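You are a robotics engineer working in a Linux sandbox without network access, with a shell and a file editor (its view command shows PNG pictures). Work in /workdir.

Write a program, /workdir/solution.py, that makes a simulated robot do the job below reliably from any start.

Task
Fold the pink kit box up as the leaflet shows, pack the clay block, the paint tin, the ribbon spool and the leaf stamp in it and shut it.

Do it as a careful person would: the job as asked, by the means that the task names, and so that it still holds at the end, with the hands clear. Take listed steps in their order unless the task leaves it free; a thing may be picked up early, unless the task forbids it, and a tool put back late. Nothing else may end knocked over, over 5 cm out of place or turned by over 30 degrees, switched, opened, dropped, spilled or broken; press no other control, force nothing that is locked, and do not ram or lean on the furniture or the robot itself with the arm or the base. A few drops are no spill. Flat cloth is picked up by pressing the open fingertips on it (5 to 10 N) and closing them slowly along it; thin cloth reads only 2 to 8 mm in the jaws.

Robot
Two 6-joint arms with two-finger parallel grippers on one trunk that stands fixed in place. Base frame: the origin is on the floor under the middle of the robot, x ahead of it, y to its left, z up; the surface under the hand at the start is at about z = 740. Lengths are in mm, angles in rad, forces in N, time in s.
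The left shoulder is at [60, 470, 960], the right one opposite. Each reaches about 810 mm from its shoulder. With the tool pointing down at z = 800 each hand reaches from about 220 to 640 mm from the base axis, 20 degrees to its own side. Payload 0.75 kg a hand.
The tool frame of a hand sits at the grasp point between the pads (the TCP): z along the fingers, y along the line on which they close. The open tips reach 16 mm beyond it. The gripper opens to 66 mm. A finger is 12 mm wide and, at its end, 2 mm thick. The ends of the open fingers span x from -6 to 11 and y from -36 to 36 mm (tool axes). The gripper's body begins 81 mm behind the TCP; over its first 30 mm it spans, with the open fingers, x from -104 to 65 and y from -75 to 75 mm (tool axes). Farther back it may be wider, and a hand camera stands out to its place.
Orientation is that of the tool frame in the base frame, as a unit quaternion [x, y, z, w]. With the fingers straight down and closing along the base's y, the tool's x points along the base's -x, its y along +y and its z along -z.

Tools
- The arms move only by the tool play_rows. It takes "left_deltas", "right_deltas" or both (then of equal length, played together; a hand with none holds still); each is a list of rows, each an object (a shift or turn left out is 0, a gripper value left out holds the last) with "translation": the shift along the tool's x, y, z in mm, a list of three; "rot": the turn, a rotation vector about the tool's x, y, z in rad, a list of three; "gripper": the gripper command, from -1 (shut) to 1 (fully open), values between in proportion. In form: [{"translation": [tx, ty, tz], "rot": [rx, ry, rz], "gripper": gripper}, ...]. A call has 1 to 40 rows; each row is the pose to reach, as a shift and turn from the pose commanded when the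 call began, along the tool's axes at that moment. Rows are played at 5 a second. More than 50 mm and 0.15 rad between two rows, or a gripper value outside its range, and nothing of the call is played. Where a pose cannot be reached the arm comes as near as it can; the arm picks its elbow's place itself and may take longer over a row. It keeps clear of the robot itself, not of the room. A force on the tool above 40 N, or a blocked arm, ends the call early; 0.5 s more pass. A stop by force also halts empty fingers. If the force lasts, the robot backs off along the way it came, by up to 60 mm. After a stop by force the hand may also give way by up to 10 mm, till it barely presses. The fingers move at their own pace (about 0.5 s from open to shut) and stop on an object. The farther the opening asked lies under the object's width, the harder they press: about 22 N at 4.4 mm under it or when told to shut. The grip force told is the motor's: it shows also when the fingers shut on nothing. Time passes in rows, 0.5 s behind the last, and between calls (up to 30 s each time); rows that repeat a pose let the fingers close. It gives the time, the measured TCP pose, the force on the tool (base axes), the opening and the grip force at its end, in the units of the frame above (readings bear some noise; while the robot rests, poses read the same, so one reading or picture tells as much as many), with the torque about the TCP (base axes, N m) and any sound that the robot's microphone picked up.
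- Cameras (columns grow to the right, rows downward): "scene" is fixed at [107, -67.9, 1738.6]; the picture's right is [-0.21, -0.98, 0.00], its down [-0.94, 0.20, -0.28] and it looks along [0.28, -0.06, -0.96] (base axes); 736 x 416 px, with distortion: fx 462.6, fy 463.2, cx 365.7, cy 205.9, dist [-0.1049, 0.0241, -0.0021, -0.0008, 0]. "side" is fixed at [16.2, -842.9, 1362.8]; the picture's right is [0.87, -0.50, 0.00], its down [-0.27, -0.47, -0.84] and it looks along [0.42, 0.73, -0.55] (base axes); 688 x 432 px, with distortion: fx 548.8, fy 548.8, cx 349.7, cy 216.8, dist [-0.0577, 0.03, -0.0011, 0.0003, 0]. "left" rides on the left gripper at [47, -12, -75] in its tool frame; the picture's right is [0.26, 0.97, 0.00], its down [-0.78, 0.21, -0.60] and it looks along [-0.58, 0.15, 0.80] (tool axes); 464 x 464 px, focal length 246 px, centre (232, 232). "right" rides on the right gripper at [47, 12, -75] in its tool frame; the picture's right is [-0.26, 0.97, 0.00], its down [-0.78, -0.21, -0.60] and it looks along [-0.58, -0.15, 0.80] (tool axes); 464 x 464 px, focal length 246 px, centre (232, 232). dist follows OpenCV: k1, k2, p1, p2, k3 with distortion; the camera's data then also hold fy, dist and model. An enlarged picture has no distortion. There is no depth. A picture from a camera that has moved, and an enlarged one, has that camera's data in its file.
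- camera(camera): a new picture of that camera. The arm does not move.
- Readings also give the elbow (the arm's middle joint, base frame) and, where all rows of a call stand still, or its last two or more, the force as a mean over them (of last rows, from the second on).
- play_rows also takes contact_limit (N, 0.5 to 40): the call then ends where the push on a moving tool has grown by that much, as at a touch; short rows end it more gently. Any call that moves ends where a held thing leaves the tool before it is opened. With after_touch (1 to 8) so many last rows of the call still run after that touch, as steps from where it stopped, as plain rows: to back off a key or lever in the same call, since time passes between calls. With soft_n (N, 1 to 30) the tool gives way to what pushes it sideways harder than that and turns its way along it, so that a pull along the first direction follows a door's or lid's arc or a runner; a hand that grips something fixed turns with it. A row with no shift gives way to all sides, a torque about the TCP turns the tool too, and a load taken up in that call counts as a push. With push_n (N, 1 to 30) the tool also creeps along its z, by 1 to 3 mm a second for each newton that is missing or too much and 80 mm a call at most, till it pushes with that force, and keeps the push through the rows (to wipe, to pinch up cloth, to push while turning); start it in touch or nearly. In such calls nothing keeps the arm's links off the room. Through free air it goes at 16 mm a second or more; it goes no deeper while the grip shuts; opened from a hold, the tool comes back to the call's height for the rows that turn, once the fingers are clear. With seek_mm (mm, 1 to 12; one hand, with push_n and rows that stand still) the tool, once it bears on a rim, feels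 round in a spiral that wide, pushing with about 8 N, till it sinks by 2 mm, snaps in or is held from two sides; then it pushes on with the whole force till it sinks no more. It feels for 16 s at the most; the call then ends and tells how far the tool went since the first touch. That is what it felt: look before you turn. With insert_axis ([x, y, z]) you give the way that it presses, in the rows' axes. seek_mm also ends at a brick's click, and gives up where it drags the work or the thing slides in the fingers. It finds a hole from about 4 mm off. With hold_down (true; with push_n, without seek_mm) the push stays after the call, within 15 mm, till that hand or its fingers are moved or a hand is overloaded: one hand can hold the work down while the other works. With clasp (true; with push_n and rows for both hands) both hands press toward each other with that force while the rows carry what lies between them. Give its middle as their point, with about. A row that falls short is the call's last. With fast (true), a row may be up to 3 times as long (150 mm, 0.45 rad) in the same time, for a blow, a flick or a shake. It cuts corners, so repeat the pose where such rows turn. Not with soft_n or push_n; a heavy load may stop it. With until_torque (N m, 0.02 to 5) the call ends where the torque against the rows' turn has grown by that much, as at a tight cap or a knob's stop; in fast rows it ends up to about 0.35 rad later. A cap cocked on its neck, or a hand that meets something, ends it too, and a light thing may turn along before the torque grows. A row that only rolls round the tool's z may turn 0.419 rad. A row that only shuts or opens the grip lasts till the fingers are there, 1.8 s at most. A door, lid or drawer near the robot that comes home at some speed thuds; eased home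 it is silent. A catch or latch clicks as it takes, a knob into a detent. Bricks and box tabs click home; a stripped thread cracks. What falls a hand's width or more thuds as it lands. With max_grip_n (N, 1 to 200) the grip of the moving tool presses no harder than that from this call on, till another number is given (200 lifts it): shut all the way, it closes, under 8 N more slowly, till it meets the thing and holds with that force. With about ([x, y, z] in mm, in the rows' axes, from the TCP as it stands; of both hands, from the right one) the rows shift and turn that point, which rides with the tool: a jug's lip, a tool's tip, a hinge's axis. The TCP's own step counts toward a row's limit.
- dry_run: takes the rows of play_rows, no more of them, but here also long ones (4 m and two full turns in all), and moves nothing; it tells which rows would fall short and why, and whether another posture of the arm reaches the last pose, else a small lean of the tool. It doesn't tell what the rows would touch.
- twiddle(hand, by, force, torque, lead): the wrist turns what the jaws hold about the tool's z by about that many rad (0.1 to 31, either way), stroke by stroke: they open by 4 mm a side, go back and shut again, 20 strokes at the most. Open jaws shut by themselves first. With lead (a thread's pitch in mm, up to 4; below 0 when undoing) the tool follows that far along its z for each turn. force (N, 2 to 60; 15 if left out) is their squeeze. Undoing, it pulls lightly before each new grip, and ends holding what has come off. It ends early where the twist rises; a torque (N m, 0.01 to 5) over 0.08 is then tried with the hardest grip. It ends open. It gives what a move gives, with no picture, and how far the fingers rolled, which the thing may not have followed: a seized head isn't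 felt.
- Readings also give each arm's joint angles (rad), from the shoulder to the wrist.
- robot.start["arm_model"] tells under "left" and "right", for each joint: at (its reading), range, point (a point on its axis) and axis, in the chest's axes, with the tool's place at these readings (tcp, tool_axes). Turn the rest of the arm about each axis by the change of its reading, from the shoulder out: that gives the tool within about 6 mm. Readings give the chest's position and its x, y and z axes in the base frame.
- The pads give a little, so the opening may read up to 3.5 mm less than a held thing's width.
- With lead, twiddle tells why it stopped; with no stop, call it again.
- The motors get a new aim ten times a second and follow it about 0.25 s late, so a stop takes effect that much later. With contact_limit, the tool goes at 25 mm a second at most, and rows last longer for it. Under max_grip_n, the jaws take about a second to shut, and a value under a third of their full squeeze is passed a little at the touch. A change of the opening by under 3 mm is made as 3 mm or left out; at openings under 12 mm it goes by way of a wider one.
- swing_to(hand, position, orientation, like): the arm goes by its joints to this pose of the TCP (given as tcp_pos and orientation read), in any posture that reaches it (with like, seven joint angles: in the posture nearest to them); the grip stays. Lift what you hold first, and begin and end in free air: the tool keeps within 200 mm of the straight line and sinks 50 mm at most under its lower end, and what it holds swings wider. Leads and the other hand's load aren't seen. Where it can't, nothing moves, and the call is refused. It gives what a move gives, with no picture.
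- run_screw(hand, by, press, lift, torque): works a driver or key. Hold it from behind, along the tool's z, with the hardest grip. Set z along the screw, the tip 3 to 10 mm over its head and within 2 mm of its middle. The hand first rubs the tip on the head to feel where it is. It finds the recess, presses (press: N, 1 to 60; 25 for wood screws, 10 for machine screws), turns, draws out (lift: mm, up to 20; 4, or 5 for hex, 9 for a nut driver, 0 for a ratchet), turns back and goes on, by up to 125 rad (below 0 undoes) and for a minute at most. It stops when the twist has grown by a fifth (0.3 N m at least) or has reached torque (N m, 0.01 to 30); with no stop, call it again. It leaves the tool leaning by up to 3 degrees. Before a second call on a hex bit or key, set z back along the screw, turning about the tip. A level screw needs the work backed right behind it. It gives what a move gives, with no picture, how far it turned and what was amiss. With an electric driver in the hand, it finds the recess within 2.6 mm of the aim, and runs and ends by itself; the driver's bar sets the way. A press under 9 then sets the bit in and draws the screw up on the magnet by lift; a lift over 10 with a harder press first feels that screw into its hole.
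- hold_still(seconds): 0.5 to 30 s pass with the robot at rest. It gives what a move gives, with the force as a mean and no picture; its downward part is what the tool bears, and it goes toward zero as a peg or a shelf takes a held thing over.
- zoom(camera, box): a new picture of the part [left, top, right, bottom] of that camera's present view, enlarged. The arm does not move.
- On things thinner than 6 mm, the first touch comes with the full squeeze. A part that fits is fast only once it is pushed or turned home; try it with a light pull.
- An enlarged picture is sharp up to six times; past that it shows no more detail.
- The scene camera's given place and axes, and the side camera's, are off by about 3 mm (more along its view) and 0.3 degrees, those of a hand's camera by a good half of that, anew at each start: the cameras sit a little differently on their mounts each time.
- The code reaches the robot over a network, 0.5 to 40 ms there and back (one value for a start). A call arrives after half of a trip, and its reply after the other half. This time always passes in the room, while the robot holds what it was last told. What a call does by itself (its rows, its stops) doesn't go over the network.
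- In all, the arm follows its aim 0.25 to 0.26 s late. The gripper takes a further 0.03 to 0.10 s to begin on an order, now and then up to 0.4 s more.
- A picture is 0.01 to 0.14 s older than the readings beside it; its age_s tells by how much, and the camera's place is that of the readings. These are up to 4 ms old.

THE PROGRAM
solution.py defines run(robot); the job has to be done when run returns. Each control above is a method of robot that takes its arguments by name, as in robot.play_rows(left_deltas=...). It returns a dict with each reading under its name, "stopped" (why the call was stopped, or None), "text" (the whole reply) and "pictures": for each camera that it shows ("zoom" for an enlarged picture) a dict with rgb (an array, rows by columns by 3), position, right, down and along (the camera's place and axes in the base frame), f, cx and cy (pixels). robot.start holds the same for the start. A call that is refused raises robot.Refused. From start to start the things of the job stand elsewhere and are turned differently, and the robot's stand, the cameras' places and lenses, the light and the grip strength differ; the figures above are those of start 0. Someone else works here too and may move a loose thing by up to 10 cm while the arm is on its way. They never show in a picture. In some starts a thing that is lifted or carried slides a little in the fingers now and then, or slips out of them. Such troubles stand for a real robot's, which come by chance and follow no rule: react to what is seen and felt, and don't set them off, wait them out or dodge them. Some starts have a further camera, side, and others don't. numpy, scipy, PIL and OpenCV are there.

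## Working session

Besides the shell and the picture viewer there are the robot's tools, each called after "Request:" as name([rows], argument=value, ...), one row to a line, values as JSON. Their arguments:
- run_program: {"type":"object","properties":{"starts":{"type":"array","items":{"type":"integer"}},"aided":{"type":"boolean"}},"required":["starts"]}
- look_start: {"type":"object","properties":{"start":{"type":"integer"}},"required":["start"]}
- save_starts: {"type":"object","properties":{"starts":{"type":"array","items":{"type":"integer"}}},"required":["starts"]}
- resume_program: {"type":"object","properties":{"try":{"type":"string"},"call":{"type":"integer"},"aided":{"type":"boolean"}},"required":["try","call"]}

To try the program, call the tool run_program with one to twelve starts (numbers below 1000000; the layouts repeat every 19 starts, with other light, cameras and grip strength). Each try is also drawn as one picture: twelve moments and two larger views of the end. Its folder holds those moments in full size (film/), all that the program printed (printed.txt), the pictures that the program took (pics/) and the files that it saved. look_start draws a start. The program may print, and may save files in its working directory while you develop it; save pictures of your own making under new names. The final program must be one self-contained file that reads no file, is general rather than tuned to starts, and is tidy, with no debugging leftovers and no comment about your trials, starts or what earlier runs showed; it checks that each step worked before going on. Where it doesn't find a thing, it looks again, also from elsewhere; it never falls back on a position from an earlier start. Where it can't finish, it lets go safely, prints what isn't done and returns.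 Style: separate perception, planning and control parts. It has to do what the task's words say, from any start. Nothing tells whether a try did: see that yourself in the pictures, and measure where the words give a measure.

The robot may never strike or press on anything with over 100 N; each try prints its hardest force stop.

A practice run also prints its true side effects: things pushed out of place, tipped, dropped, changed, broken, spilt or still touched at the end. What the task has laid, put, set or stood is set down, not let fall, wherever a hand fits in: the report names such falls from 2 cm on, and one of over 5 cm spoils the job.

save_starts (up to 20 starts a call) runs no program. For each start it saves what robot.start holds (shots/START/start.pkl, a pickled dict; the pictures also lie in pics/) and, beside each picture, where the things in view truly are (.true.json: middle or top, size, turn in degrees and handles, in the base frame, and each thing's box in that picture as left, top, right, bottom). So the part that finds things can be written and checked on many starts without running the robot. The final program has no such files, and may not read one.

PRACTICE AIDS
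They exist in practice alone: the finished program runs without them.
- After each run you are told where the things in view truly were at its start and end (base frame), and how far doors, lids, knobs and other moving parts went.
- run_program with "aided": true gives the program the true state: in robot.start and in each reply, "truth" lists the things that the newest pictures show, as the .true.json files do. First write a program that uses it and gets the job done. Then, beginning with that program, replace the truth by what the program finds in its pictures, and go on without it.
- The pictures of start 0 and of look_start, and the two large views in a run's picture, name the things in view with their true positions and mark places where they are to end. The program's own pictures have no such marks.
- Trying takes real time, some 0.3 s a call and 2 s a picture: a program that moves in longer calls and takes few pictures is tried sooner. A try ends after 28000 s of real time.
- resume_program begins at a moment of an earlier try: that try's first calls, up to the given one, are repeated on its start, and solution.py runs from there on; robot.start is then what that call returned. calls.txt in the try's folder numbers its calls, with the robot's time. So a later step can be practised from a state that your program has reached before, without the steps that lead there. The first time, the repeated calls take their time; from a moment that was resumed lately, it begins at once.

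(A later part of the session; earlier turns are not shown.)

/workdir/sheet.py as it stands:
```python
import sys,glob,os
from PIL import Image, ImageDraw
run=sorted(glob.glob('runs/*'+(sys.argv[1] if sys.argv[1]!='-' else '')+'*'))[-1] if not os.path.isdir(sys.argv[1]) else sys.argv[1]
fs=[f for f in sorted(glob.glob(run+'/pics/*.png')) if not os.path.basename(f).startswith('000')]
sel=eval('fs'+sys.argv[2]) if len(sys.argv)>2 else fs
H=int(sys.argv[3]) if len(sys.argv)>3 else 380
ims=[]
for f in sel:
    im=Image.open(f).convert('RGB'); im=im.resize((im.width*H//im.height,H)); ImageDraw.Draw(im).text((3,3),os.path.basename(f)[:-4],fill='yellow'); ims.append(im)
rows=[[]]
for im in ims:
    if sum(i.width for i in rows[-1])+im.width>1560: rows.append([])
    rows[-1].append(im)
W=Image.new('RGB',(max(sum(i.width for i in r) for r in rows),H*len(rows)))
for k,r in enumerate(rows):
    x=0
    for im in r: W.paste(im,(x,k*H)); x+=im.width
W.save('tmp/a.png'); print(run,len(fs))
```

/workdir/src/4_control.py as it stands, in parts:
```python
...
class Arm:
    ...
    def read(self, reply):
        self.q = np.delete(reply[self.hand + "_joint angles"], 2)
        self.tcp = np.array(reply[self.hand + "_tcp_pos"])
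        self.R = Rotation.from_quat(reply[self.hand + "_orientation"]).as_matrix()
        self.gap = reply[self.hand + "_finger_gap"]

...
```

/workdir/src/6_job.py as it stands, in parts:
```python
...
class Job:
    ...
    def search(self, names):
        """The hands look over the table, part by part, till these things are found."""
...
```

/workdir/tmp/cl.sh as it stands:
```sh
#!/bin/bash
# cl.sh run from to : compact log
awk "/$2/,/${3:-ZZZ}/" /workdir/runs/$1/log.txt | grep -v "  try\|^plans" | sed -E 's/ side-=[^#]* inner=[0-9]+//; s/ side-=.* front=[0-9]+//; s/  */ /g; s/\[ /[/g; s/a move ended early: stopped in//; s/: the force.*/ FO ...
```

```bash
cd /workdir && W=110 tmp/cl.sh 074_start105 'transfer ribbon.*278\|transfer ribbon.*27[0-9]\|transfer ribbon.*28[0-9]' | head -0; grep -n "transfer" runs/074_start105/log.txt runs/074_start100/log.txt | cut -c1-150; python3 - <<'E'
import re,glob
# all grips: the z after descent, the gap after closing and after the lift
for f in sorted(glob.glob('/workdir/runs/07[04]_*/log.txt')):
    L=open(f).read().split('\n')
    for i,l in enumerate(L):
        if l.startswith('transfer'):
            m=[x for x in L[i+1:i+14] if x.startswith('#')][:4]
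            g=[re.search(r'z(-?[\d.]+) miss.*? gap ([\d.]+) F(\S+) g(\d+)',x) for x in m]
            if len(g)==4 and all(g):
                w={'clay':50,'paint':46,'ribbon':52,'leaf':34}[l.split()[1]]; gap=float(g[2][2])
                if abs(gap-w+1)>1.6 and abs(gap-49.5)>1.5 or abs(float(g[3][2])-gap)>1.5: print(f[14:26],l[9:].split('[')[0],l.split(']')[-1],[(x[1],x[2],x[3].split(',')[-1]) for x in g[1:]])
E
```

```text
runs/074_start105/log.txt:46:transfer clay block [383.6 236.5] -> [548. 206.] left (90, 0, 0, 1) -30
runs/074_start105/log.txt:62:transfer paint tin [411.9 355.3] -> [548. 302.] left (240, 0, 30, 1) 30
runs/074_start105/log.txt:78:transfer ribbon spool [240.1 514.4] -> [236. 602.] right (120, 0, -10, 1) -30
runs/074_start105/log.txt:662:transfer clay block [546.6 204.6] -> [294.8 260.2] left (90, 0, 0, 1) 62
runs/074_start105/log.txt:681:transfer paint tin [549.4 299.2] -> [252.2 344.5] left (90, 0, -30, 1) 300
runs/074_start105/log.txt:700:transfer ribbon spool [233.9 608.4] -> [227. 279.] right (90, 0, -10, 1) 60
runs/074_start105/log.txt:716:transfer ribbon spool [273.3 648. ] -> [321.7 331.6] right (60, 0, -30, 1) 391
runs/074_start105/log.txt:735:transfer leaf stamp [313.6 542.6] -> [225.8 273.3] right (270, 0, -20, 1) 23
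runs/074_start100/log.txt:46:transfer clay block [423.9 266.9] -> [548. 206.] left (90, 0, -20, 1) 30
runs/074_start100/log.txt:62:transfer paint tin [428.9 351. ] -> [548. 302.] left (60, 0, -30, 1) 30
runs/074_start100/log.txt:76:transfer paint tin [409.1 407.6] -> [548. 302.] left (240, 0, 38, 1) 30
runs/074_start100/log.txt:668:transfer clay block [545.9 203.9] -> [294.  257.5] left (90, 0, -20, 1) -23
runs/074_start100/log.txt:687:transfer paint tin [547.3 301.3] -> [252.5 342.1] left (90, 0, -30, 1) 301
runs/074_start100/log.txt:706:transfer ribbon spool [233.  507.3] -> [226.4 276.8] right (270, 0, 0, 1) 361
runs/074_start100/log.txt:726:transfer leaf stamp [346.2 497.4] -> [321.2 328.5] right (270, 0, -30, 1) -43
runs/074_start100/log.txt:995:transfer leaf stamp [351.9 323.9] -> [464. 278.] left (270, -8, -20, 1) -30
runs/074_start100/log.txt:1010:transfer leaf stamp [351.9 323.9] -> [464. 278.] left (270, -8, -20, 1) -30
runs/074_start100/log.txt:1025:transfer leaf stamp [351.9 323.9] -> [464. 278.] left (270, -8, -20, 1) -30
runs/074_start100/log.txt:1040:transfer leaf stamp [351.9 323.9] -> [464. 278.] left (270, -8, -20, 1) -30
runs/074_start100/log.txt:1055:transfer leaf stamp [351.9 323.9] -> [464. 278.] left (270, -8, -20, 1) -30
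070_start14/ clay block   left (90, 8, 10, 1) 0 [('8.5', '65.7', '2'), ('7.0', '51.4', '4'), ('39.5', '51.2', '-5')]
070_start14/ clay block   left (90, 8, 10, 1) -121 [('7.8', '65.9', '3'), ('5.9', '51.4', '2'), ('37.3', '51.4', '-6')]
070_start15/ clay block   left (90, 0, 20, 1) -91 [('18.1', '65.9', '13'), ('18.8', '46.9', '14'), ('36.8', '30.4', '-4')]
070_start15/ leaf stamp   right (270, -8, -20, 1) 88 [('8.5', '56.0', '3'), ('6.6', '35.0', '4'), ('39.8', '34.6', '-3')]
070_start15/ leaf stamp   right (270, -8, -20, 1) 88 [('8.3', '56.0', '3'), ('6.1', '34.6', '4'), ('38.7', '34.4', '-4')]
070_start15/ leaf stamp   right (270, -8, -20, 1) 88 [('8.9', '56.0', '2'), ('4.9', '35.0', '3'), ('38.6', '34.8', '-4')]
070_start18/ clay block   left (90, 8, 10, 1) 60 [('10.0', '65.8', '4'), ('7.0', '52.6', '6'), ('38.9', '52.4', '-6')]
070_start7/l leaf stamp   right (180, 8, -38, 1) 11 [('10.8', '65.9', '3'), ('12.5', '51.8', '1'), ('37.6', '51.1', '-4')]
074_start100 paint tin   left (60, 0, -30, 1) 30 [('7.3', '66.0', '4'), ('7.6', '0.0', '1'), ('71.0', '28.1', '-5')]
074_start100 leaf stamp   left (270, -8, -20, 1) -30 [('37.4', '55.6', '2'), ('37.1', '0.0', '2'), ('105.5', '28.1', '-5')]
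074_start100 leaf stamp   left (270, -8, -20, 1) -30 [('34.8', '55.9', '3'), ('35.7', '0.0', '1'), ('104.6', '28.1', '-4')]
074_start100 leaf stamp   left (270, -8, -20, 1) -30 [('41.1', '55.9', '4'), ('39.4', '0.8', '2'), ('102.9', '27.8', '-4')]
074_start100 leaf stamp   left (270, -8, -20, 1) -30 [('39.9', '55.9', '2'), ('38.9', '0.0', '2'), ('103.4', '28.1', '-4')]
074_start100 leaf stamp   left (270, -8, -20, 1) -30 [('37.1', '55.9', '1'), ('37.4', '0.0', '1'), ('105.2', '28.1', '-4')]
074_start102 leaf stamp   right (270, -8, -38, 1) 70 [('9.7', '56.0', '4'), ('10.9', '34.6', '3'), ('35.7', '34.2', '-5')]
074_start105 ribbon spool   right (90, 0, -10, 1) 60 [('3.0', '66.1', '3'), ('1.4', '0.0', '4'), ('75.6', '28.3', '-3')]
074_start106 ribbon spool   right (330, 0, 0, 1) 60 [('4.2', '66.1', '7'), ('4.2', '57.8', '10'), ('36.4', '38.8', '-3')]
074_start106 ribbon spool   right (330, 0, 0, 1) 60 [('4.2', '65.4', '6'), ('4.1', '59.3', '9'), ('73.5', '65.7', '-4')]
074_start106 ribbon spool   right (330, 0, 0, 1) 60 [('4.3', '65.4', '5'), ('4.4', '58.1', '9'), ('74.4', '66.1', '-4')]
074_start108 clay block   left (90, 8, -20, 1) 30 [('9.5', '65.9', '2'), ('8.0', '51.2', '2'), ('37.3', '51.2', '-5')]
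074_start108 clay block   left (90, 8, -20, 1) -8 [('14.2', '65.8', '7'), ('15.7', '47.0', '11'), ('42.0', '32.5', '-3')]
```

```bash
cd /workdir && W=110 tmp/cl.sh 074_start108 'STAGE pack' | head -42 | grep -v "^chose" ; W=110 tmp/cl.sh 070_start15 'STAGE pack' | head -36 | grep -v "^chose"
```

```text
STAGE pack
transfer clay block [557 269] -> [302 259] L (90, 8, -20, 1) -8
#354 L [557 269] z81 miss [-0 -0 -1] gap 65 F-0,9,1 g0 B[284 295 151. ] back=15 wing-=90 wing+=89 flap=76
thing clay block 25 [550 272] 158 0.86
#356 L [550 273] z14 miss [0 -1 3] gap 65 F1,8,7 g1 B[284 295 151. ] back=15 wing-=90 wing+=89 flap=76
#357 L [553 276] z15 miss [5. -1 5] gap 47 F2,-3,11 g7 B[284 295 151. ] back=15 wing-=90 wing+=89 flap=76
#358 L [550. 273] z42 miss [0 -1 1] gap 32 F-0,-2,-3 g0 B[284 295 151. ] back=15 wing-=90 wing+=89 flap=76
#359 L [301 257] z82 miss [-2 1 -1] gap 0 F-3,-7,-3 g0 B[284 295 151. ] back=15 wing-=90 wing+=89 flap=76
look L 288 1 sur 0 [-0 0. 0. ] [-0. -0. 0.] [0 -0 -0 2. -1 -0 -0. 0] 
#361 L [300 256] z8 miss [-3 0 -3] gap 0 F0,-1,2 g0 B[284 295 151. ] back=15 wing-=90 wing+=89 flap=76
#362 L [300 259] z84 miss [-1 -0 -0. ] gap 58 F0,-0,-4 g0 B[280 297 151. ] back=15 wing-=90 wing+=89 flap=76
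#364 L [438 28] z170 miss [-0 0. 0] gap 65 F-1,-6,-1 g0 B[280 297 151. ] back=15 wing-=90 wing+=89 flap=76
thing ribbon spool 9 [230 588] 0 0.90
thing paint tin 9 [305 554] 0 0.93
thing leaf stamp 9 [154 549] 306 0.89
thing clay block 9 [321 213] 64 0.08
thing clay block 400 [552 275] 338 0.94
transfer clay block [552 275] -> [292 263. ] L (90, 0, -20, 1) -7
#366 L [554 275] z77 miss [1 1 -0] gap 65 F-1,9,2 g0 B[280 297 151. ] back=15 wing-=90 wing+=89 flap=76
thing clay block 25 [554 274] 338 0.86
#368 L [556 272] z5 miss [-0 2 -0] gap 65 F0,2,3 g0 B[280 297 151. ] back=15 wing-=90 wing+=89 flap=76
#369 L [556 273] z4 miss [0 2 -2. ] gap 49 F0,4,4 g6 B[280 297 151. ] back=15 wing-=90 wing+=89 flap=76
#370 L [556 273] z33 miss [0 2. -2] gap 49 F-1,-1,-4 g6 B[280 297 151. ] back=15 wing-=90 wing+=89 flap=76
#371 L [289 259] z77 miss [-4 1. -3] gap 49 F-4,-9,-5 g6 B[280 297 151. ] back=15 wing-=90 wing+=89 flap=76
look L 410 1 sur 0 [0. 0 -0] [0. -0. 0.] [0. -0 -0 0 0. -0 -0. -0] 
#373 L [289 261. ] z7 miss [-3 -0 -0] gap 49 F1,3,6 g6 B[280 297 151. ] back=15 wing-=90 wing+=89 flap=76
#374 L [289 262] z81 miss [-2 -1. 0] gap 59 F-1,-1,-3 g0 B[280 297 151. ] back=15 wing-=90 wing+=89 flap=76
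#376 L [437 24] z167 miss [-3 2 -2] gap 65 F-1,-7,-2 g0 B[280 297 151. ] back=15 wing-=90 wing+=89 flap=76
thing ribbon spool 9 [230 588] 0 0.91
thing paint tin 9 [305 554] 0 0.93
thing leaf stamp 9 [154 549] 306 0.88
thing clay block 9 [289 262] 330 0.95
transfer paint tin [305 554] -> [255 339] R (90, 0, -30, 1) 331
#378 R [306 555. ] z79 miss [0 0 0. ] gap 65 F-8,5,2 g0 B[280 297 151. ] back=15 wing-=90 wing+=89 flap=76
thing paint tin 25 [305 554] 0 0.90
#380 R [308 554] z9 miss [1 1 2] gap 65 F-3,2,2 g0 B[280 297 151. ] back=15 wing-=90 wing+=89 flap=76
#381 R [308 554] z7 miss [1 1 0] gap 44 F-3,1,4 g10 B[280 297 151. ] back=15 wing-=90 wing+=89 flap=76
#382 R [303 553] z31 miss [-2 -0 -5] gap 44 F10,-5,-4 g10 B[280 297 151. ] back=15 wing-=90 wing+=89 flap=76
STAGE pack
transfer clay block [569 206. ] -> [296 259] L (90, 0, 20, 1) -91
#384 L [570 205] z78 miss [0 1 0] gap 65 F0,9,0 g0 back=16 wing-=90 wing+=89 flap=74
thing clay block 25 [568 198] 62 0.83
#386 L [572 204] z18 miss [7 -1 12. ] gap 65 F0,5,13 g0 back=16 wing-=90 wing+=89 flap=74
#387 L [573 206] z18 miss [9 -2 12] gap 46 F-1,-1,14 g6 back=16 wing-=90 wing+=89 flap=74
#388 L [568 197] z36 miss [-0 0 0] gap 30 F-0,-3,-4 g0 back=16 wing-=90 wing+=89 flap=74
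#389 L [295 257] z80 miss [-2. 0 -0] gap 0 F-4,-9,-2 g26 back=16 wing-=90 wing+=89 flap=74
look L 197 1 sur 0 [-0. 0. -0.] [-0. -0 0] [0 -0 -0 1 -0 -0 -0. -0. ] 
#391 L [296 255] z4 miss [-3. 3 -4] gap 0 F-1,-1,4 g26 back=16 wing-=90 wing+=89 flap=74
#392 L [294 260] z81 miss [-0 -2. 0] gap 58 F-0,1,-4 g0 back=16 wing-=90 wing+=89 flap=74
#394 L [438 26] z170 miss [-1 1 0] gap 65 F-1,-6,-0 g0 back=16 wing-=90 wing+=89 flap=74
thing leaf stamp 9 [341 507] 272 0.89
thing paint tin 9 [197 528] 0 0.89
thing ribbon spool 9 [260. 515] 0 0.88
thing clay block 9 [286 218] 60 0.02
thing clay block 400 [568 201] 244 0.95
transfer clay block [568 201] -> [290 261] L (90, 0, 20, 1) -95
#396 L [569 201. ] z78 miss [0 1 0] gap 65 F-0,10,1 g0 back=16 wing-=90 wing+=89 flap=74
thing clay block 25 [569 201] 242 0.85
#398 L [570 199] z4 miss [-0 2 -2] gap 65 F1,6,3 g0 back=16 wing-=90 wing+=89 flap=74
#399 L [570 200] z3 miss [0. 1 -2] gap 49 F-0,8,3 g6 back=16 wing-=90 wing+=89 flap=74
#400 L [570 200] z34 miss [-0 1 -1] gap 49 F-0,0,-5 g6 back=16 wing-=90 wing+=89 flap=74
#401 L [292 260. ] z77 miss [-0 1 -3] gap 49 F-5,-8,-4 g7 back=16 wing-=90 wing+=89 flap=74
look L 144 0.98 sur 0 [0 0 0. ] [-0. -0. 0] [-0. -0 -0 0 -0 -0 -0. -0] 
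#403 L [291 258] z5 miss [-1 2 -3] gap 49 F1,-0,4 g6 back=16 wing-=90 wing+=89 flap=74
#404 L [289 261] z81 miss [-1 -1 0] gap 59 F1,1,-3 g0 back=16 wing-=90 wing+=89 flap=74
#406 L [438 27] z170 miss [-0 0 0] gap 65 F-1,-7,-1 g0 back=16 wing-=90 wing+=89 flap=74
thing leaf stamp 9 [341 507] 272 0.89
thing paint tin 9 [197 528] 0 0.88
thing ribbon spool 9 [260. 515] 0 0.88
thing clay block 9 [288. 258] 154 0.92
```

```bash
cd /workdir && W=150 tmp/cl.sh 074_start100 'STAGE shut' 'STOP' | sed -E 's/wing-=[0-9]+ wing\+=[0-9]+/&/' | head -60
```

```text
STAGE shut
pair ('R', {'along': -25, 'lean': 10, 'flip': 1, 'closing': 0}) ('L', {'along': 30, 'lean': -20, 'flip': -1})
#391 L [356 242] z88 miss [1 1 0] gap 8 F-0,8,3 g0 B[280. 292 151. ] back=14 wing-=90 wing+=89 flap=74
#392 R [-32 411. ] z94 miss [1 -0 -0] gap 0 F1,0,4 g21 B[280. 292 151. ] back=14 wing-=90 wing+=89 flap=74
look R 323 1 sur 1 [0 -0 0] [0. -0 0. ] [0 0 -0 -1 2 -1. -0. -0] 
look L 334 0.91 sur 1 [0 0 0] [0 -0 0] [-0 -0 -0. 0 0 -0 -0. 0] 
#395 L [357. 243] z66 miss [3. 1 1] gap 8 F0,4,3 g0 B[280. 292 151. ] back=14 wing-=90 wing+=89 flap=74
#396 L [351 244] z67 miss [1 -1 1] gap 8 F2,2,3 g0 B[280. 292 151. ] back=14 wing-=90 wing+=89 flap=74
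#397 L [352 238] z54 miss [-3 1 -2] gap 6 F-2,-2,15 g0 B[282 292. 151. ] back=14 wing-=90 wing+=89 flap=74
#399 R [309 312] z146 miss [0 0 -1] gap 0 F-11,3,-0 g21 B[284 291 151. ] back=14 lid=49 wing-=90 wing+=89 flap=74
#400 R [310. 312] z145 miss [1 0 -2] gap 0 F-13,3,-0 g21 B[284 291 151. ] back=14 lid=49 wing-=90 wing+=89 flap=74
#401 R [317 310] z131 miss [0 -1 -3] gap 0 F-12,2,0 g21 B[284 291 151. ] back=14 lid=55 wing-=90 wing+=89 flap=74
#402 R [324 309] z118 miss [1. -1 -5] gap 0 F-13,2,0 g21 B[284 291 151. ] back=14 lid=61 wing-=90 wing+=89 flap=74
#403 L [355 238] z51 miss [-1 4 -5] gap 3 F3,4,9 g0 B[285. 292. 151.] back=14 lid=60 wing-=90 wing+=89 flap=89
#404 R [330 311] z121 miss [4 -2 6. ] gap 0 F-20,2,9 g21 B[290 296 155. ] back=14 lid=60 wing-=90 wing+=89 flap=90
#405 R [307 312] z140 miss [-0 -1. -7] gap 0 F13,-4,-0 g21 B[290 296 155. ] back=14 lid=52 wing-=90 wing+=89 flap=75
#406 L [354 239] z53 miss [-2 2 -4] gap 6 F-2,-4,14 g0 B[290 296 155. ] back=14 lid=52 wing-=90 wing+=89 flap=74
#407 R [307 312] z141 miss [-0 -1 -6] gap 0 F11,-3,-1 g21 B[290 296 155. ] back=14 lid=52 wing-=90 wing+=89 flap=74
#408 R [316 311] z130 miss [0 -2 -4] gap 0 F-13,3,0 g21 B[290 296 155. ] back=14 lid=55 wing-=90 wing+=89 flap=74
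#409 R [321 309] z119 miss [-1 -3 -5] gap 0 F-12,2,1 g21 B[290 296 155. ] back=14 lid=59 wing-=90 wing+=89 flap=74
#410 L [354 239] z51 miss [-1 3. -5] gap 6 F3,7,12 g0 B[291 295 155. ] back=14 lid=59 wing-=90 wing+=89 flap=92
#411 R [328 310] z117 miss [2 -3 2] gap 0 F-18,1,6 g21 B[296 299 158. ] back=14 lid=60 wing-=90 wing+=89 flap=94
#412 R [331 308] z102 miss [1 -3 -4] gap 0 F-14,2,1 g22 B[296 299 158. ] back=14 lid=67 wing-=90 wing+=89 flap=107
#413 R [334 307] z93 miss [0 -4. -3] gap 0 F-14,3,4 g21 B[296 299 158. ] back=14 lid=70 wing-=90 wing+=89 flap=111
#414 R [336 307] z87 miss [0 -4 0. ] gap 0 F-19,2,6 g22 B[297. 299 158. ] back=14 lid=73 wing-=90 wing+=89 flap=112
#415 R [340 307] z83 miss [2 -3 5] gap 0 F-18,3,9 g21 B[299 301 160. ] back=14 lid=76 wing-=90 wing+=89 flap=111
#416 R [342 308] z75 miss [3 -4 6] gap 0 F-18,-1,11 g21 B[301 303 162. ] back=14 lid=82 wing-=90 wing+=89 flap=109
#417 R [307 311] z139 miss [-1 0 -8] gap 0 F12,-3,0 g21 B[300 303 161. ] back=14 lid=83 wing-=90 wing+=88 flap=109
#418 L [356 240] z54 miss [0 3. -3] gap 7 F-1,-8,12 g0 B[299 304 161. ] back=14 lid=60 wing-=90 wing+=88 flap=82
#419 R [306 311] z139 miss [-1 -0 -8] gap 0 F12,-4,-0 g21 B[299 304 161. ] back=14 lid=60 wing-=90 wing+=88 flap=74
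#420 R [317 308] z135 miss [-1 0 -0] gap 0 F-12,2,2 g21 B[299 304 161. ] back=14 lid=62 wing-=90 wing+=88 flap=74
#421 R [322 306] z119 miss [-2 -0 -4] gap 0 F-12,2,-1 g21 B[299 304 161. ] back=14 lid=66 wing-=90 wing+=88 flap=74
#422 L [356 240] z52 miss [0 3 -4] gap 6 F1,1,9 g0 B[299 304 161. ] back=14 lid=66 wing-=90 wing+=88 flap=78
#423 R [327 305] z112 miss [-2 -0 -2] gap 0 F-14,3,2 g21 B[300 304 162. ] back=14 lid=68 wing-=90 wing+=88 flap=90
#424 R [330 304] z103 miss [-2 -1 -3] gap 0 F-15,3,4 g21 B[300 304 162. ] back=14 lid=72 wing-=90 wing+=88 flap=97
#425 R [334. 303] z93 miss [-2 -1 -4. ] gap 0 F-13,1,4 g21 B[300 304 162. ] back=14 lid=76 wing-=90 wing+=88 flap=103
#426 R [336 302] z83 miss [-2 -1. -4] gap 0 F-15,2,3 g21 B[300 304 162. ] back=14 lid=80 wing-=90 wing+=88 flap=108
#427 R [338 301] z77 miss [-3 -0 -1] gap 0 F-20,3,7 g21 B[300 304 162. ] back=14 lid=82 wing-=90 wing+=88 flap=109
#428 R [343. 302.] z74 miss [-0 0 5] gap 0 F-20,4,11 g21 B[303 307 164. ] back=14 lid=83 wing-=90 wing+=88 flap=108
#429 L [396 211] z96 miss [0 2 -1] gap 8 F0,-8,-3 g0 B[304 306 164. ] back=14 lid=88 wing-=90 wing+=88 flap=90
#430 R [341 300] z46 miss [-2 -0 -6] gap 0 F-14,3,8 g21 B[304 306 164. ] back=14 lid=94 wing-=90 wing+=88 flap=86
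#432 R [343 300] z110 miss [-1 0 -2] gap 0 F-1,0,-4 g21 B[304 306 164. ] back=14 lid=93 wing-=90 wing+=88 flap=87
chose False 6 {'back': 87, 'lid': 92}
#435 L [439 29] z170 miss [1 0 0] gap 66 F-2,-7,-1 g0 B[304 306 164. ] back=14 lid=93 wing-=90 wing+=88 flap=87
#436 R [-87 452] z240 miss [-2 -1 0] gap 65 F5,-4,1 g0 B[304 306 164. ] back=14 lid=93 wing-=90 wing+=88 flap=87
chose True 7 {'back': 80, 'lid': 73}
thing ribbon spool 9 [216. 289] 0 0.01
thing clay block 9 [256 264] 254 0.02
thing paint tin 9 [245 360] 0 0.01
thing leaf stamp 9 [280 316] 358 0.00
thing ribbon spool 400 [223 722] 0 0.20
thing clay block 400 [-45 600] 210 0.69
thing paint tin 400 [-31 600] 0 0.62
thing leaf stamp 400 [-204 517] 272 0.42
pair ('R', {'along': -25, 'lean': 0, 'flip': 1, 'closing': 0}) ('L', {'along': 50, 'lean': -20, 'flip': -1})
#438 L [362 232] z78 miss [-0 -2 0] gap 34 F6,10,0 g0 B[304 306 164. ] back=14 lid=93 wing-=90 wing+=88 flap=87
look L 240 0.85 sur 0 [-0. -0. -0.] [0. -0. 0.] [0 -0. -0 0 0 -0 -0. 0. ] 
#440 L [363 258] z44 miss [5 -2 16] gap 8 F4,14,16 g27 B[289 317 152. ] back=14 lid=92 wing-=90 wing+=88 flap=88
#441 L [366 258] z72 miss [1 1 -1] gap 33 F2,1,-4 g0 B[287 317 152. ] back=14 lid=94 wing-=90 wing+=88 flap=86
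#442 L [438 31] z167 miss [2 -2 -2] gap 65 F-0,-8,-0 g0 B[287 317 152. ] back=14 lid=94 wing-=90 wing+=88 flap=86
```

```bash
cd /workdir && W=150 tmp/cl.sh 074_start105 'STAGE shut' | grep -v "^thing" | head -120
```

```text
STAGE shut
pair ('R', {'along': -25, 'lean': 0, 'flip': 1, 'closing': 0}) ('L', {'along': 50, 'lean': -20, 'flip': -1})
#402 L [351 230] z90 miss [4 -1 2] gap 9 F0,3,1 g0 B[274 289 150. ] back=13 wing-=90 wing+=89 flap=76
#403 R [-29 409] z106 miss [0 2 0] gap 0 F1,-1,4 g23 B[274 289 150. ] back=13 wing-=90 wing+=89 flap=76
look R 345 1 sur 2 [0. 0 0] [0. -0. 0] [0 -0 -0 -2 1 0 -0. -4] 
look L 239 0.97 sur 1 [0 0 -0] [0 -0. 0] [-0 -0 -0. -0 0 0 -0 0] 
#406 L [351 231. ] z68 miss [4 -0 2] gap 9 F1,1,3 g0 B[274 289 150. ] back=13 wing-=90 wing+=89 flap=76
#407 L [351. 224] z54 miss [-0 3 -3] gap 7 F2,3,17 g0 B[274 289 150. ] back=13 wing-=90 wing+=89 flap=76
#409 R [307 316. ] z144 miss [-0 -0 -2] gap 0 F-11,2,1 g22 B[275 289 150. ] back=13 lid=49 wing-=90 wing+=89 flap=76
#410 R [308 315] z143 miss [-0 -0 -3] gap 0 F-10,1,-0 g23 B[275 289 150. ] back=13 lid=49 wing-=90 wing+=89 flap=76
#411 R [317 313] z131 miss [-0 -0 -3] gap 0 F-10,1,0 g23 B[275 289 150. ] back=13 lid=55 wing-=90 wing+=89 flap=76
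#412 R [323. 312] z119 miss [-1 -1 -3] gap 0 F-11,2,0 g23 B[275 289 150. ] back=13 lid=60 wing-=90 wing+=89 flap=76
#413 L [350 224] z53 miss [-0 4. -4. ] gap 8 F3,6,11 g0 B[275 289 150. ] back=13 lid=61 wing-=90 wing+=89 flap=82
#414 R [326 311] z110 miss [-1 -2 -4] gap 0 F-10,1,2 g23 B[275 289 150. ] back=13 lid=64 wing-=90 wing+=89 flap=90
#415 R [332 312] z106 miss [1 -2 0] gap 0 F-16,1,7 g23 B[278 292 153. ] back=13 lid=66 wing-=90 wing+=89 flap=92
#416 R [336 313. ] z104 miss [3 -2 8] gap 0 F-18,1,11 g23 B[282 296 155. ] back=13 lid=67 wing-=90 wing+=89 flap=91
#417 R [308 315] z141 miss [-1. 0 -6] gap 0 F11,-2,-0 g23 B[282 296 155. ] back=13 lid=56 wing-=90 wing+=89 flap=76
#418 L [353. 224] z53 miss [0 5 -4] gap 8 F2,-4,12 g0 B[281 297. 155. ] back=13 lid=56 wing-=90 wing+=89 flap=76
#419 R [307 315] z141 miss [-1 -0 -5] gap 0 F10,-2,-1 g23 B[281 297. 155. ] back=13 lid=56 wing-=90 wing+=89 flap=76
#420 R [316 313] z130 miss [-1 -1 -3] gap 0 F-11,2,0 g23 B[281 297. 155. ] back=13 lid=60 wing-=90 wing+=89 flap=76
#421 R [322. 311] z118 miss [-2 -2. -4] gap 0 F-11,2,1 g22 B[281 297. 155. ] back=13 lid=63 wing-=90 wing+=89 flap=76
#422 L [351 222] z47 miss [-1 6 -9] gap 9 F4,5,9 g1 B[280 297 156. ] back=13 lid=63 wing-=90 wing+=89 flap=76
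#423 R [326 310] z110 miss [-2 -2. -3] gap 0 F-13,2,2 g23 B[280 297 156. ] back=13 lid=64 wing-=90 wing+=89 flap=80
#424 R [329 309] z100 miss [-2 -2 -5] gap 0 F-11,2,2 g23 B[280 297 156. ] back=13 lid=69 wing-=90 wing+=89 flap=87
#425 R [333 308] z91 miss [-2 -1 -4] gap 0 F-13,2,2 g22 B[280 297 156. ] back=13 lid=72 wing-=90 wing+=89 flap=93
#426 R [334 308. ] z80 miss [-3 -3 -6] gap 0 F-12,2,2 g23 B[280 297 156. ] back=13 lid=77 wing-=90 wing+=89 flap=96
#427 R [339 308] z80 miss [-0 -1 3] gap 0 F-16,1,8 g23 B[285 301 159. ] back=13 lid=76 wing-=90 wing+=89 flap=96
#428 R [345 309] z80 miss [3 0 13] gap 0 F-17,1,14 g22 B[291 304 162. ] back=13 lid=76 wing-=90 wing+=89 flap=96
#429 R [307 315] z141 miss [-1 -0 -5] gap 0 F11,-1,-2 g23 B[291 304 162. ] back=13 lid=81 wing-=90 wing+=89 flap=91
#430 L [348 222. ] z46 miss [-4 4. -11. ] gap 10 F-2,-4,8 g2 B[288 305 163. ] back=13 lid=60 wing-=90 wing+=89 flap=76
#431 R [306 315] z141 miss [-2. -0 -5] gap 0 F8,-1,-2 g23 B[288 305 163. ] back=13 lid=60 wing-=90 wing+=89 flap=76
#432 R [315 312] z131 miss [-2 -1 -3. ] gap 0 F-11,2,-0 g23 B[288 305 163. ] back=13 lid=62 wing-=90 wing+=89 flap=76
#433 R [322 310] z118 miss [-2 -0 -4] gap 0 F-11,2,-0 g23 B[288 305 163. ] back=13 lid=67 wing-=90 wing+=89 flap=76
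#434 L [348 222] z47 miss [-3 4 -9] gap 9 F1,3,7 g2 B[289 304 163. ] back=13 lid=67 wing-=90 wing+=89 flap=76
#435 R [326 310] z108 miss [-2 -1 -6] gap 0 F-11,2,0 g22 B[289 304 163. ] back=13 lid=70 wing-=90 wing+=89 flap=76
#436 R [330 308] z100 miss [-2 -1 -4] gap 0 F-11,2,0 g23 B[289 304 163. ] back=13 lid=72 wing-=90 wing+=89 flap=81
#437 R [334. 307] z93 miss [-2 -1. -2] gap 0 F-12,2,0 g22 B[289 304 163. ] back=13 lid=74 wing-=90 wing+=89 flap=87
#438 R [336 306] z85 miss [-2 -0 -1] gap 0 F-13,2,3 g23 B[288 305 163. ] back=13 lid=76 wing-=90 wing+=89 flap=93
#439 R [338 305] z80 miss [-2 -0 3. ] gap 0 F-16,2,9 g23 B[289 305 163. ] back=13 lid=76 wing-=90 wing+=89 flap=94
#440 R [344 306] z80 miss [0 1 12] gap 0 F-19,1,15 g22 B[295 308 166. ] back=13 lid=76 wing-=90 wing+=89 flap=94
#441 R [308 315] z141 miss [-0 0 -5] gap 0 F11,-2,1 g22 B[295 308 166. ] back=13 lid=81 wing-=90 wing+=89 flap=89
#442 L [348 221] z46 miss [-4 4 -10] gap 10 F-1,-3,8 g2 B[294 309. 167. ] back=13 lid=60 wing-=90 wing+=89 flap=76
#443 L [389 197] z97 miss [-1 1 -1] gap 9 F-1,-7,-4 g0 B[294 309. 167. ] back=13 lid=60 wing-=90 wing+=89 flap=76
#444 L [391 197] z117 miss [1 0 0] gap 28 F-1,0,-5 g0 B[294 309. 167. ] back=13 lid=60 wing-=90 wing+=89 flap=76
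#445 R [307 318] z161 miss [1 -1 -0. ] gap 28 F-0,-1,-4 g0 B[294 309. 167. ] back=13 lid=59 wing-=90 wing+=89 flap=76
chose False 6 {'back': 85, 'lid': 45}
#448 L [438 27] z169 miss [-0 0 -0] gap 66 F-2,-7,-1 g0 B[294 309. 167. ] back=75 lid=58 wing-=90 wing+=89 flap=76
#449 R [-88. 452] z239 miss [-2. -2 -0] gap 66 F4,-3,0 g0 B[294 309. 167. ] back=75 lid=45 wing-=90 wing+=89 flap=77
chose True 7 {'back': 44, 'lid': 50}
pair ('R', {'along': -25, 'lean': 0, 'flip': 1, 'closing': 0}) ('L', {'along': 50, 'lean': -20, 'flip': -1})
#451 L [364 254. ] z73 miss [1 0 -4] gap 33 F7,9,1 g0 B[294 309. 167. ] back=75 lid=45 wing-=90 wing+=89 flap=77
look L 353 0.99 sur 1 [-0 -0 -0] [-0. 0. -0.] [0 1 -0 -1 0 -0 0. -0] 
#453 L [363 253] z23 miss [1 0 -4. ] gap 8 F4,8,-1 g29 B[277 288 151. ] back=47 lid=45 wing-=90 wing+=89 flap=77
#454 L [366 254] z73 miss [3 1 -0] gap 34 F0,1,-4 g0 B[277 288 151. ] back=47 lid=45 wing-=90 wing+=89 flap=77
#455 L [439 28. ] z172 miss [0 1 2] gap 66 F-1,-6,-0 g0 B[277 288 151. ] back=47 lid=44 wing-=90 wing+=89 flap=77
chose True 1 {}
pair ('R', {'along': -25, 'lean': 0, 'flip': 1, 'closing': 0}) ('L', {'along': 50, 'lean': -20, 'flip': -1})
#457 L [353 227] z88 miss [3. 0 1] gap 9 F0,6,1 g0 B[277 288 151. ] back=47 lid=44 wing-=90 wing+=89 flap=77
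#458 R [150 357. ] z214 miss [-1 1 1] gap 0 F-6,2,-1 g22 B[277 288 151. ] back=47 lid=44 wing-=90 wing+=89 flap=77
look R 433 0.92 sur 1 [-0 -0 -0] [-0. 0. 0.] [-0 0 -0 3 -3 -0. -0 1] 
look L 220 0.98 sur 1 [0 0 -0] [0 -0. 0. ] [-0 -0 0. 0 -0 0 -0. -0] 
#461 L [354 228] z68 miss [5 -0 2] gap 9 F1,-0,3 g0 B[277 288 151. ] back=47 lid=44 wing-=90 wing+=89 flap=77
#462 L [354 218] z46 miss [-1 7 -10] gap 10 F1,-3,8 g2 B[275 289 151. ] back=47 lid=44 wing-=90 wing+=89 flap=77
#463 R [310 313] z141 miss [-1 -0 -6] gap 0 F11,-1,-1 g23 B[275 289 151. ] back=47 lid=61 wing-=89 wing+=87 flap=76
#464 R [310. 313] z141 miss [-1 -0 -5] gap 0 F12,-2,-0 g23 B[275 289 151. ] back=47 lid=61 wing-=89 wing+=87 flap=76
#465 R [318 311] z129 miss [-1 -1 -5] gap 0 F-11,2,-0 g22 B[275 289 151. ] back=47 lid=65 wing-=89 wing+=87 flap=76
#466 R [325. 309] z117 miss [-1 -2 -6] gap 0 F-11,2,-0 g23 B[275 289 151. ] back=47 lid=69 wing-=89 wing+=87 flap=76
#467 L [354. 219] z47 miss [-1 6 -9] gap 10 F4,4,7 g1 B[275 289 151. ] back=47 lid=69 wing-=89 wing+=87 flap=76
#468 R [329 308] z108 miss [-1 -2 -6] gap 0 F-12,2,1 g23 B[275 290 151. ] back=47 lid=72 wing-=89 wing+=87 flap=76
#469 R [333 307] z101 miss [-1 -2 -4. ] gap 0 F-15,2,4 g23 B[275 290 151. ] back=47 lid=74 wing-=89 wing+=87 flap=81
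#470 R [337 307] z102 miss [-0 -2 6] gap 0 F-17,1,11 g23 B[275 291 152. ] back=47 lid=69 wing-=89 wing+=87 flap=86
#471 R [310 312] z142 miss [-1 0 -4] gap 0 F12,-2,-1 g23 B[276 292. 152. ] back=47 lid=61 wing-=89 wing+=87 flap=76
#472 L [351 217] z46 miss [-5 5 -11] gap 10 F-0,-3,7 g9 B[276 290 152. ] back=47 lid=61 wing-=89 wing+=87 flap=76
#473 R [310 312] z142 miss [-2. 0 -4] gap 0 F10,-1,-1 g23 B[276 290 152. ] back=47 lid=61 wing-=89 wing+=87 flap=76
#474 R [318 310] z130 miss [-2 -1 -3] gap 0 F-11,3,-1 g23 B[276 290 152. ] back=47 lid=64 wing-=89 wing+=87 flap=76
#475 R [325 309] z119 miss [-1 -1 -4] gap 0 F-11,1,-0 g22 B[276 290 152. ] back=47 lid=68 wing-=89 wing+=87 flap=76
#476 L [350 218] z45 miss [-4 5 -12. ] gap 10 F1,2,4 g6 B[276 290 152. ] back=47 lid=69 wing-=89 wing+=87 flap=76
#477 R [329 307] z110 miss [-2 -1 -3] gap 0 F-12,2,1 g22 B[276 290 152. ] back=47 lid=71 wing-=89 wing+=87 flap=77
#478 R [331 307] z102 miss [-2 -3 -3. ] gap 0 F-12,2,2 g22 B[276 290 152. ] back=47 lid=74 wing-=89 wing+=87 flap=83
#479 R [335 305] z91 miss [-2 -2 -4] gap 0 F-11,2,1 g23 B[276 290 152. ] back=47 lid=78 wing-=89 wing+=87 flap=90
#480 R [337. 305] z81 miss [-3 -3 -5] gap 0 F-10,1,1 g22 B[276 290 152. ] back=47 lid=81 wing-=89 wing+=87 flap=93
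#481 R [339 304] z71 miss [-3 -2 -5] gap 0 F-12,1,2 g23 B[276 290 152. ] back=47 lid=85 wing-=89 wing+=88 flap=91
#482 R [342 303] z61 miss [-2 -1 -6. ] gap 0 F-12,2,2 g23 B[276 290 152. ] back=47 lid=88 wing-=89 wing+=88 flap=91
T STOP  row 6 (L hand): the held thing L the tool
#483 L [363. 214] z68 miss [0 0 0] gap 8 F-0,1,1 g0 B[274 295 152. ] back=47 lid=89 wing-=89 wing+=88 flap=90
#484 L [363 213] z85 miss [-0 1 -2] gap 28 F-0,1,-5 g0 B[274 295 152. ] back=47 lid=89 wing-=89 wing+=88 flap=90
#485 R [341 303] z90 miss [-0 -0 9] gap 28 F-1,1,-3 g0 B[274 295 152. ] back=47 lid=90 wing-=89 wing+=88 flap=89
chose True 6 {'back': 88, 'lid': 89}
#489 L [437 26] z170 miss [-2 0 0] gap 66 F-2,-7,-0 g0 B[274 295 152. ] back=47 lid=90 wing-=89 wing+=88 flap=89
#490 R [-85 452] z248 miss [-0 -0 8] gap 66 F5,-4,1 g0 B[274 295 152. ] back=47 lid=90 wing-=89 wing+=88 flap=89
chose True 7 {'back': 87, 'lid': 90}
shut cpu19 #491 t=1141 box [280 302] 61 err [9 -0 -0] back=87/47 lid=90/90 flap=77/89 backE+=92/88 backE-=92/89 wing-=93/89
STAGE press
press cpu0 #491 t=1141 box [280 302] 61 err [9 -0 -0] 
```

```bash
cd /workdir && for r in $(ls -d runs/068_* runs/070_* runs/074_* | sed 's/runs.//'); do grep -q "STAGE shut" runs/$r/log.txt || continue; python3 - $r <<'E'
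import sys,re
t=open('/workdir/runs/%s/log.txt'%sys.argv[1]).read().split('STAGE shut')[1].split('chose')[0].split('\n')
o=[];p=''
for l in t:
    if l.startswith('pair'): p=re.sub(r"[{}'(),:]|along|lean|flip|closing|pair|right|left",'',l); p=' '.join(p.split())
    m=re.match(r'#\d+ (\w)\w+ n=\d+ tip .*? z([\d.]+) miss \[(.*?)\] gap ([\d.]+) F(\S+)',l)
    if m:
        lid=re.search(r' lid=(-?\d+)',l); fl=re.search(r'flap=(\d+)',l); B=re.search(r'B\[(.*?)\]',l)
        if m[1]=='l' and float(m[2])<58: o.append('L[z%.0f g%.0f f%s]'%(float(m[2]),float(m[4]),fl[1]))
        elif m[1]=='r' and lid and int(lid[1])>57: o.append('%s/%s%s'%(lid[1],fl[1],'!' if float(m[3].split()[-1])>2 else ''))
print(sys.argv[1][:3],sys.argv[1][9:],p,'|',' '.join(o)[:190])
E
done
```

```text
068 1 -25 0 1 0 50 -20 -1 | L[z57 g8 f76] 61/76 L[z56 g8 f90] 65/96 65/96! 73/103 78/106 79/108 81/108! 92/89 92/88
068 11 -25 0 1 0 50 -20 -1 | L[z55 g7 f77] 61/77 L[z54 g7 f86] 65/93 66/93! 72/99 78/103 80/106 82/105! 92/89 92/88
068 12 -25 0 1 0 50 -20 -1 | L[z55 g7 f74] 61/74 L[z54 g7 f81] 65/89 67/91 72/98 77/100 80/102 83/104 92/89 92/88
068 13 -25 0 1 0 50 -20 -1 | L[z56 g7 f75] 61/75 L[z54 g7 f87] 65/93 66/95! 72/102 77/105 79/106 81/105! 92/88 92/88
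068 2 -25 0 1 0 50 -20 -1 | L[z56 g6 f78] 62/78 L[z55 g6 f89] 66/95 67/96 73/104 77/106 79/106 81/106! 92/88 91/88
068 3 -25 10 -1 90 50 -20 1 | L[z56 g8 f75] 61/75 L[z55 g8 f89] 65/95 68/102 72/105 76/106 80/105 86/103 93/87 92/88
068 4 -25 0 1 0 50 -20 -1 | L[z54 g6 f79] 61/79 L[z53 g6 f82] 65/89 67/90 73/97 77/100 81/100 84/102 92/88 91/88
070 14 -25 0 1 0 50 -20 -1 | L[z55 g7 f74] 61/75 L[z54 g7 f88] 66/93 66/95! 73/102 77/106 79/105 81/106! 93/87 93/87
070 15 -25 10 1 0 30 -20 -1 | L[z55 g8 f74] 60/74 L[z54 g8 f92] 64/98 68/101 72/103 77/105 80/104 81/104! 92/88 92/87
070 16 -25 0 1 0 50 -20 -1 | L[z54 g7 f77] 62/77 L[z53 g7 f86] 66/92 66/93! 73/100 77/104 80/104 86/103 93/87 92/88
070 18 -25 0 1 0 50 -20 -1 | L[z56 g8 f76] 62/77 L[z55 g8 f90] 65/95 66/96! 72/104 77/107 79/106 81/106! 92/88 92/88!
070 7 -25 10 1 0 30 -20 -1 | L[z56 g6 f74] 61/74 L[z54 g7 f94] 64/99 68/102 72/103 77/104 81/102 83/103 93/87 92/87
074 100 -25 10 1 0 30 -20 -1 | L[z55 g6 f74] 61/74 L[z52 g3 f89] 60/90! L[z54 g7 f74] 59/74 L[z52 g6 f92] 60/94! 67/107 70/111 73/112 76/111! 82/109! 83/109 L[z54 g7 f82] 60/74 62/74 66/74 L[z53 g6 f78] 68/90 72/97 76/103
074 102 -25 10 1 0 30 -20 -1 | L[z55 g7 f76] 61/77 L[z53 g8 f97] 65/101 69/104 73/106 76/106 83/103 85/104! 92/88 92/88
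074 105 -25 0 1 0 50 -20 -1 | L[z54 g8 f76] 60/76 L[z53 g8 f82] 64/90 66/92 67/91! L[z53 g8 f76] 60/76 63/76 L[z48 g10 f76] 64/80 69/87 72/93 77/96 76/96! 76/96! 81/91 L[z47 g10 f76] 60/76 62/76 67/76 L[z48 g10 f76] 70/7
074 106 0 10 1 0 50 -20 -1 | L[z56 g8 f77] 61/77 L[z54 g8 f89] 65/96 66/96! 72/104 76/108 79/105 81/105! 92/89 92/88
074 107 -25 0 1 0 50 -20 -1 | L[z55 g8 f72] 61/73 L[z54 g8 f87] 65/93 66/95 73/101 78/104 79/106 81/106! 93/88 92/88
074 108 -25 10 -1 90 50 -20 1 | L[z56 g7 f76] 61/76 L[z55 g7 f88] 63/90 68/100 72/104 77/107 79/106 81/105! 92/88 92/88
074 109 -25 10 1 0 30 -20 -1 | L[z55 g7 f79] 61/79 L[z54 g8 f97] 65/101 69/104 73/106 76/106 84/103 85/104! 94/86 92/87
```

```bash
cd /workdir && cat runs/074_start101/printed.txt | cut -c1-200; grep -n "transfer\|STAGE" runs/074_start101/log.txt | cut -c1-150; grep "^thing" runs/074_start101/log.txt | tail -4; cat tmp/dry.py; cat tmp/mc.sh
```

```text
lifting the lid: no hand can take the paint tin to its place
lifting the lid: no hand can take the paint tin to its place
lifting the lid: no hand can take the paint tin to its place
lifting the lid: no hand can take the paint tin to its place
lifting the lid did not work
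FAILED in lift #337 t=795 box [413.9 309.7] 48.1 err [1.7 3.7 0.1] 
1:STAGE begin
43:STAGE side-
46:transfer clay block [387.2 211.7] -> [548. 206.] left (90, 0, 0, 1) -60
62:transfer paint tin [406.3 314.2] -> [536. 290.] left (60, 0, -20, 1) 0
78:transfer ribbon spool [146.8 470.5] -> [128. 530.] right (0, 0, 0, 1) 0
144:STAGE side+
179:STAGE fear-
204:STAGE fear+
229:STAGE front
279:STAGE roll
390:STAGE bear-
420:STAGE bear+
463:STAGE wall
497:STAGE flat
523:STAGE wing+
558:STAGE wing-
593:STAGE flap
628:STAGE lift
631:transfer clay block [547.3 205.3] -> [572. 206.] left (90, 0, 20, 1) -30
thing leaf stamp 9 [366.7 512.2] 232 0.89
thing paint tin 9 [535.3 286.5] 0 0.92
thing ribbon spool 9 [127.3 527.9] 0 0.88
thing clay block 9 [569.9 203.9] 228 0.93
"""plan stages offline (dry.py start stages [seed]): the fake robot plays the rows; looks confirm the first guess"""
import sys,os; sys.path.insert(0,'/workdir/tmp'); ck=os.path.abspath(sys.argv[1]) if sys.argv[1].endswith('pkl') else None
wd='/tmp/d%d'%os.getpid() if os.environ.get('PAR') else '/tmp'; os.makedirs(wd,exist_ok=True); os.chdir(wd)
from fake import Fake
exec(open('/workdir/dev.py').read())
os.environ['PAR']='1'; f=Fake(2 if ck else int(sys.argv[1])); open('log.txt','w'); J=[]
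if os.environ.get('Q'): QUIET.append(1)
seed=int(os.environ.get('SEED',0)); rng=np.random.default_rng(seed)
T={t['name']:t for t in f.start['truth']}
def choose(s,shots,g,*a):
    for n,a in g[0].items(): s.reset(n,a+rng.normal(0,1.2)*bool(seed)*(a>40),1)
    return True
M.Belief.choose=choose; M.Belief.observe=lambda s,shot:M.Fit(0,0,999,1,0); M.Scene.shows=lambda *a:True
M.Scene.take_in=lambda *a:True; M.ROLLED_WALL=M.GAP_SLACK=M.MOST_LAG=99; M.Rig.shoot=lambda s,c:None; M.Belief.corrected=lambda *a:None
M.find_thing=lambda v,n,*a:(J[0].scene.things[n],1)
def seat(job,f=M.Job.seat_tabs): job.rig.clicks=2; f(job)
M.Job.seat_tabs=seat
ex=M.Belief.expect
def expect(s,b,sp): d=rng.uniform(-1,1,3)*[5,5,2.5]*bool(seed); ex(s,b.moved(b.x+d[0],b.y+d[1],b.yaw+d[2]),sp)
M.Belief.expect=expect
def put(job):
    J.append(job)
    if ck:
        for h,A in job.arms.items(): P=forward(h,A.loaded+A.lead); f.cmd[h]=(P.tcp,P.R)
    else:
        t=T['pink kit box']; ex(job.scene.belief,Box(*t['centre'][:2],t['yaw']-90),1)
        for n in KINDS: job.scene.loose[n]=Thing(n,np.array([*T[n]['centre'][:2],740.]),T[n]['yaw'])
        job.scene.leaflet=pickle.load(open('/workdir/tmp/leaflets.pkl','rb'))[int(sys.argv[1])]
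        job.scene.edge=pickle.load(open('/workdir/tmp/table_edges.pkl','rb'))[int(sys.argv[1])]; B=job.scene.belief
        if seed:
            for h in HANDS: B.mean[B.index[h]]=rng.normal(size=14)*B.ARM*0.7
    if len(sys.argv)>3: exec(sys.argv[3],globals()|{'job':job})
job=stages(f,[put]+sys.argv[2].split(','),ck)
#!/bin/bash
# mc.sh "starts" stages [seed-offset] : dry runs, one line each
for s in $1; do echo $s; done | xargs -P2 -I{} bash -c "echo {} \$(OMP_NUM_THREADS=1 OPENBLAS_NUM_THREADS=1 PAR=1 Q=1 SEED=\$(( ${3:-0} ? ${3:-0}+{} : 0 )) python3 /workdir/tmp/dry.py {} $2 2>&1 | cut -c1-170 | uniq | tail -3 | tr '\n' '|')"
```

```bash
cd /workdir && python3 sheet.py runs/074_start101 '[-1:]' 416
```

```text
runs/074_start101 95
```

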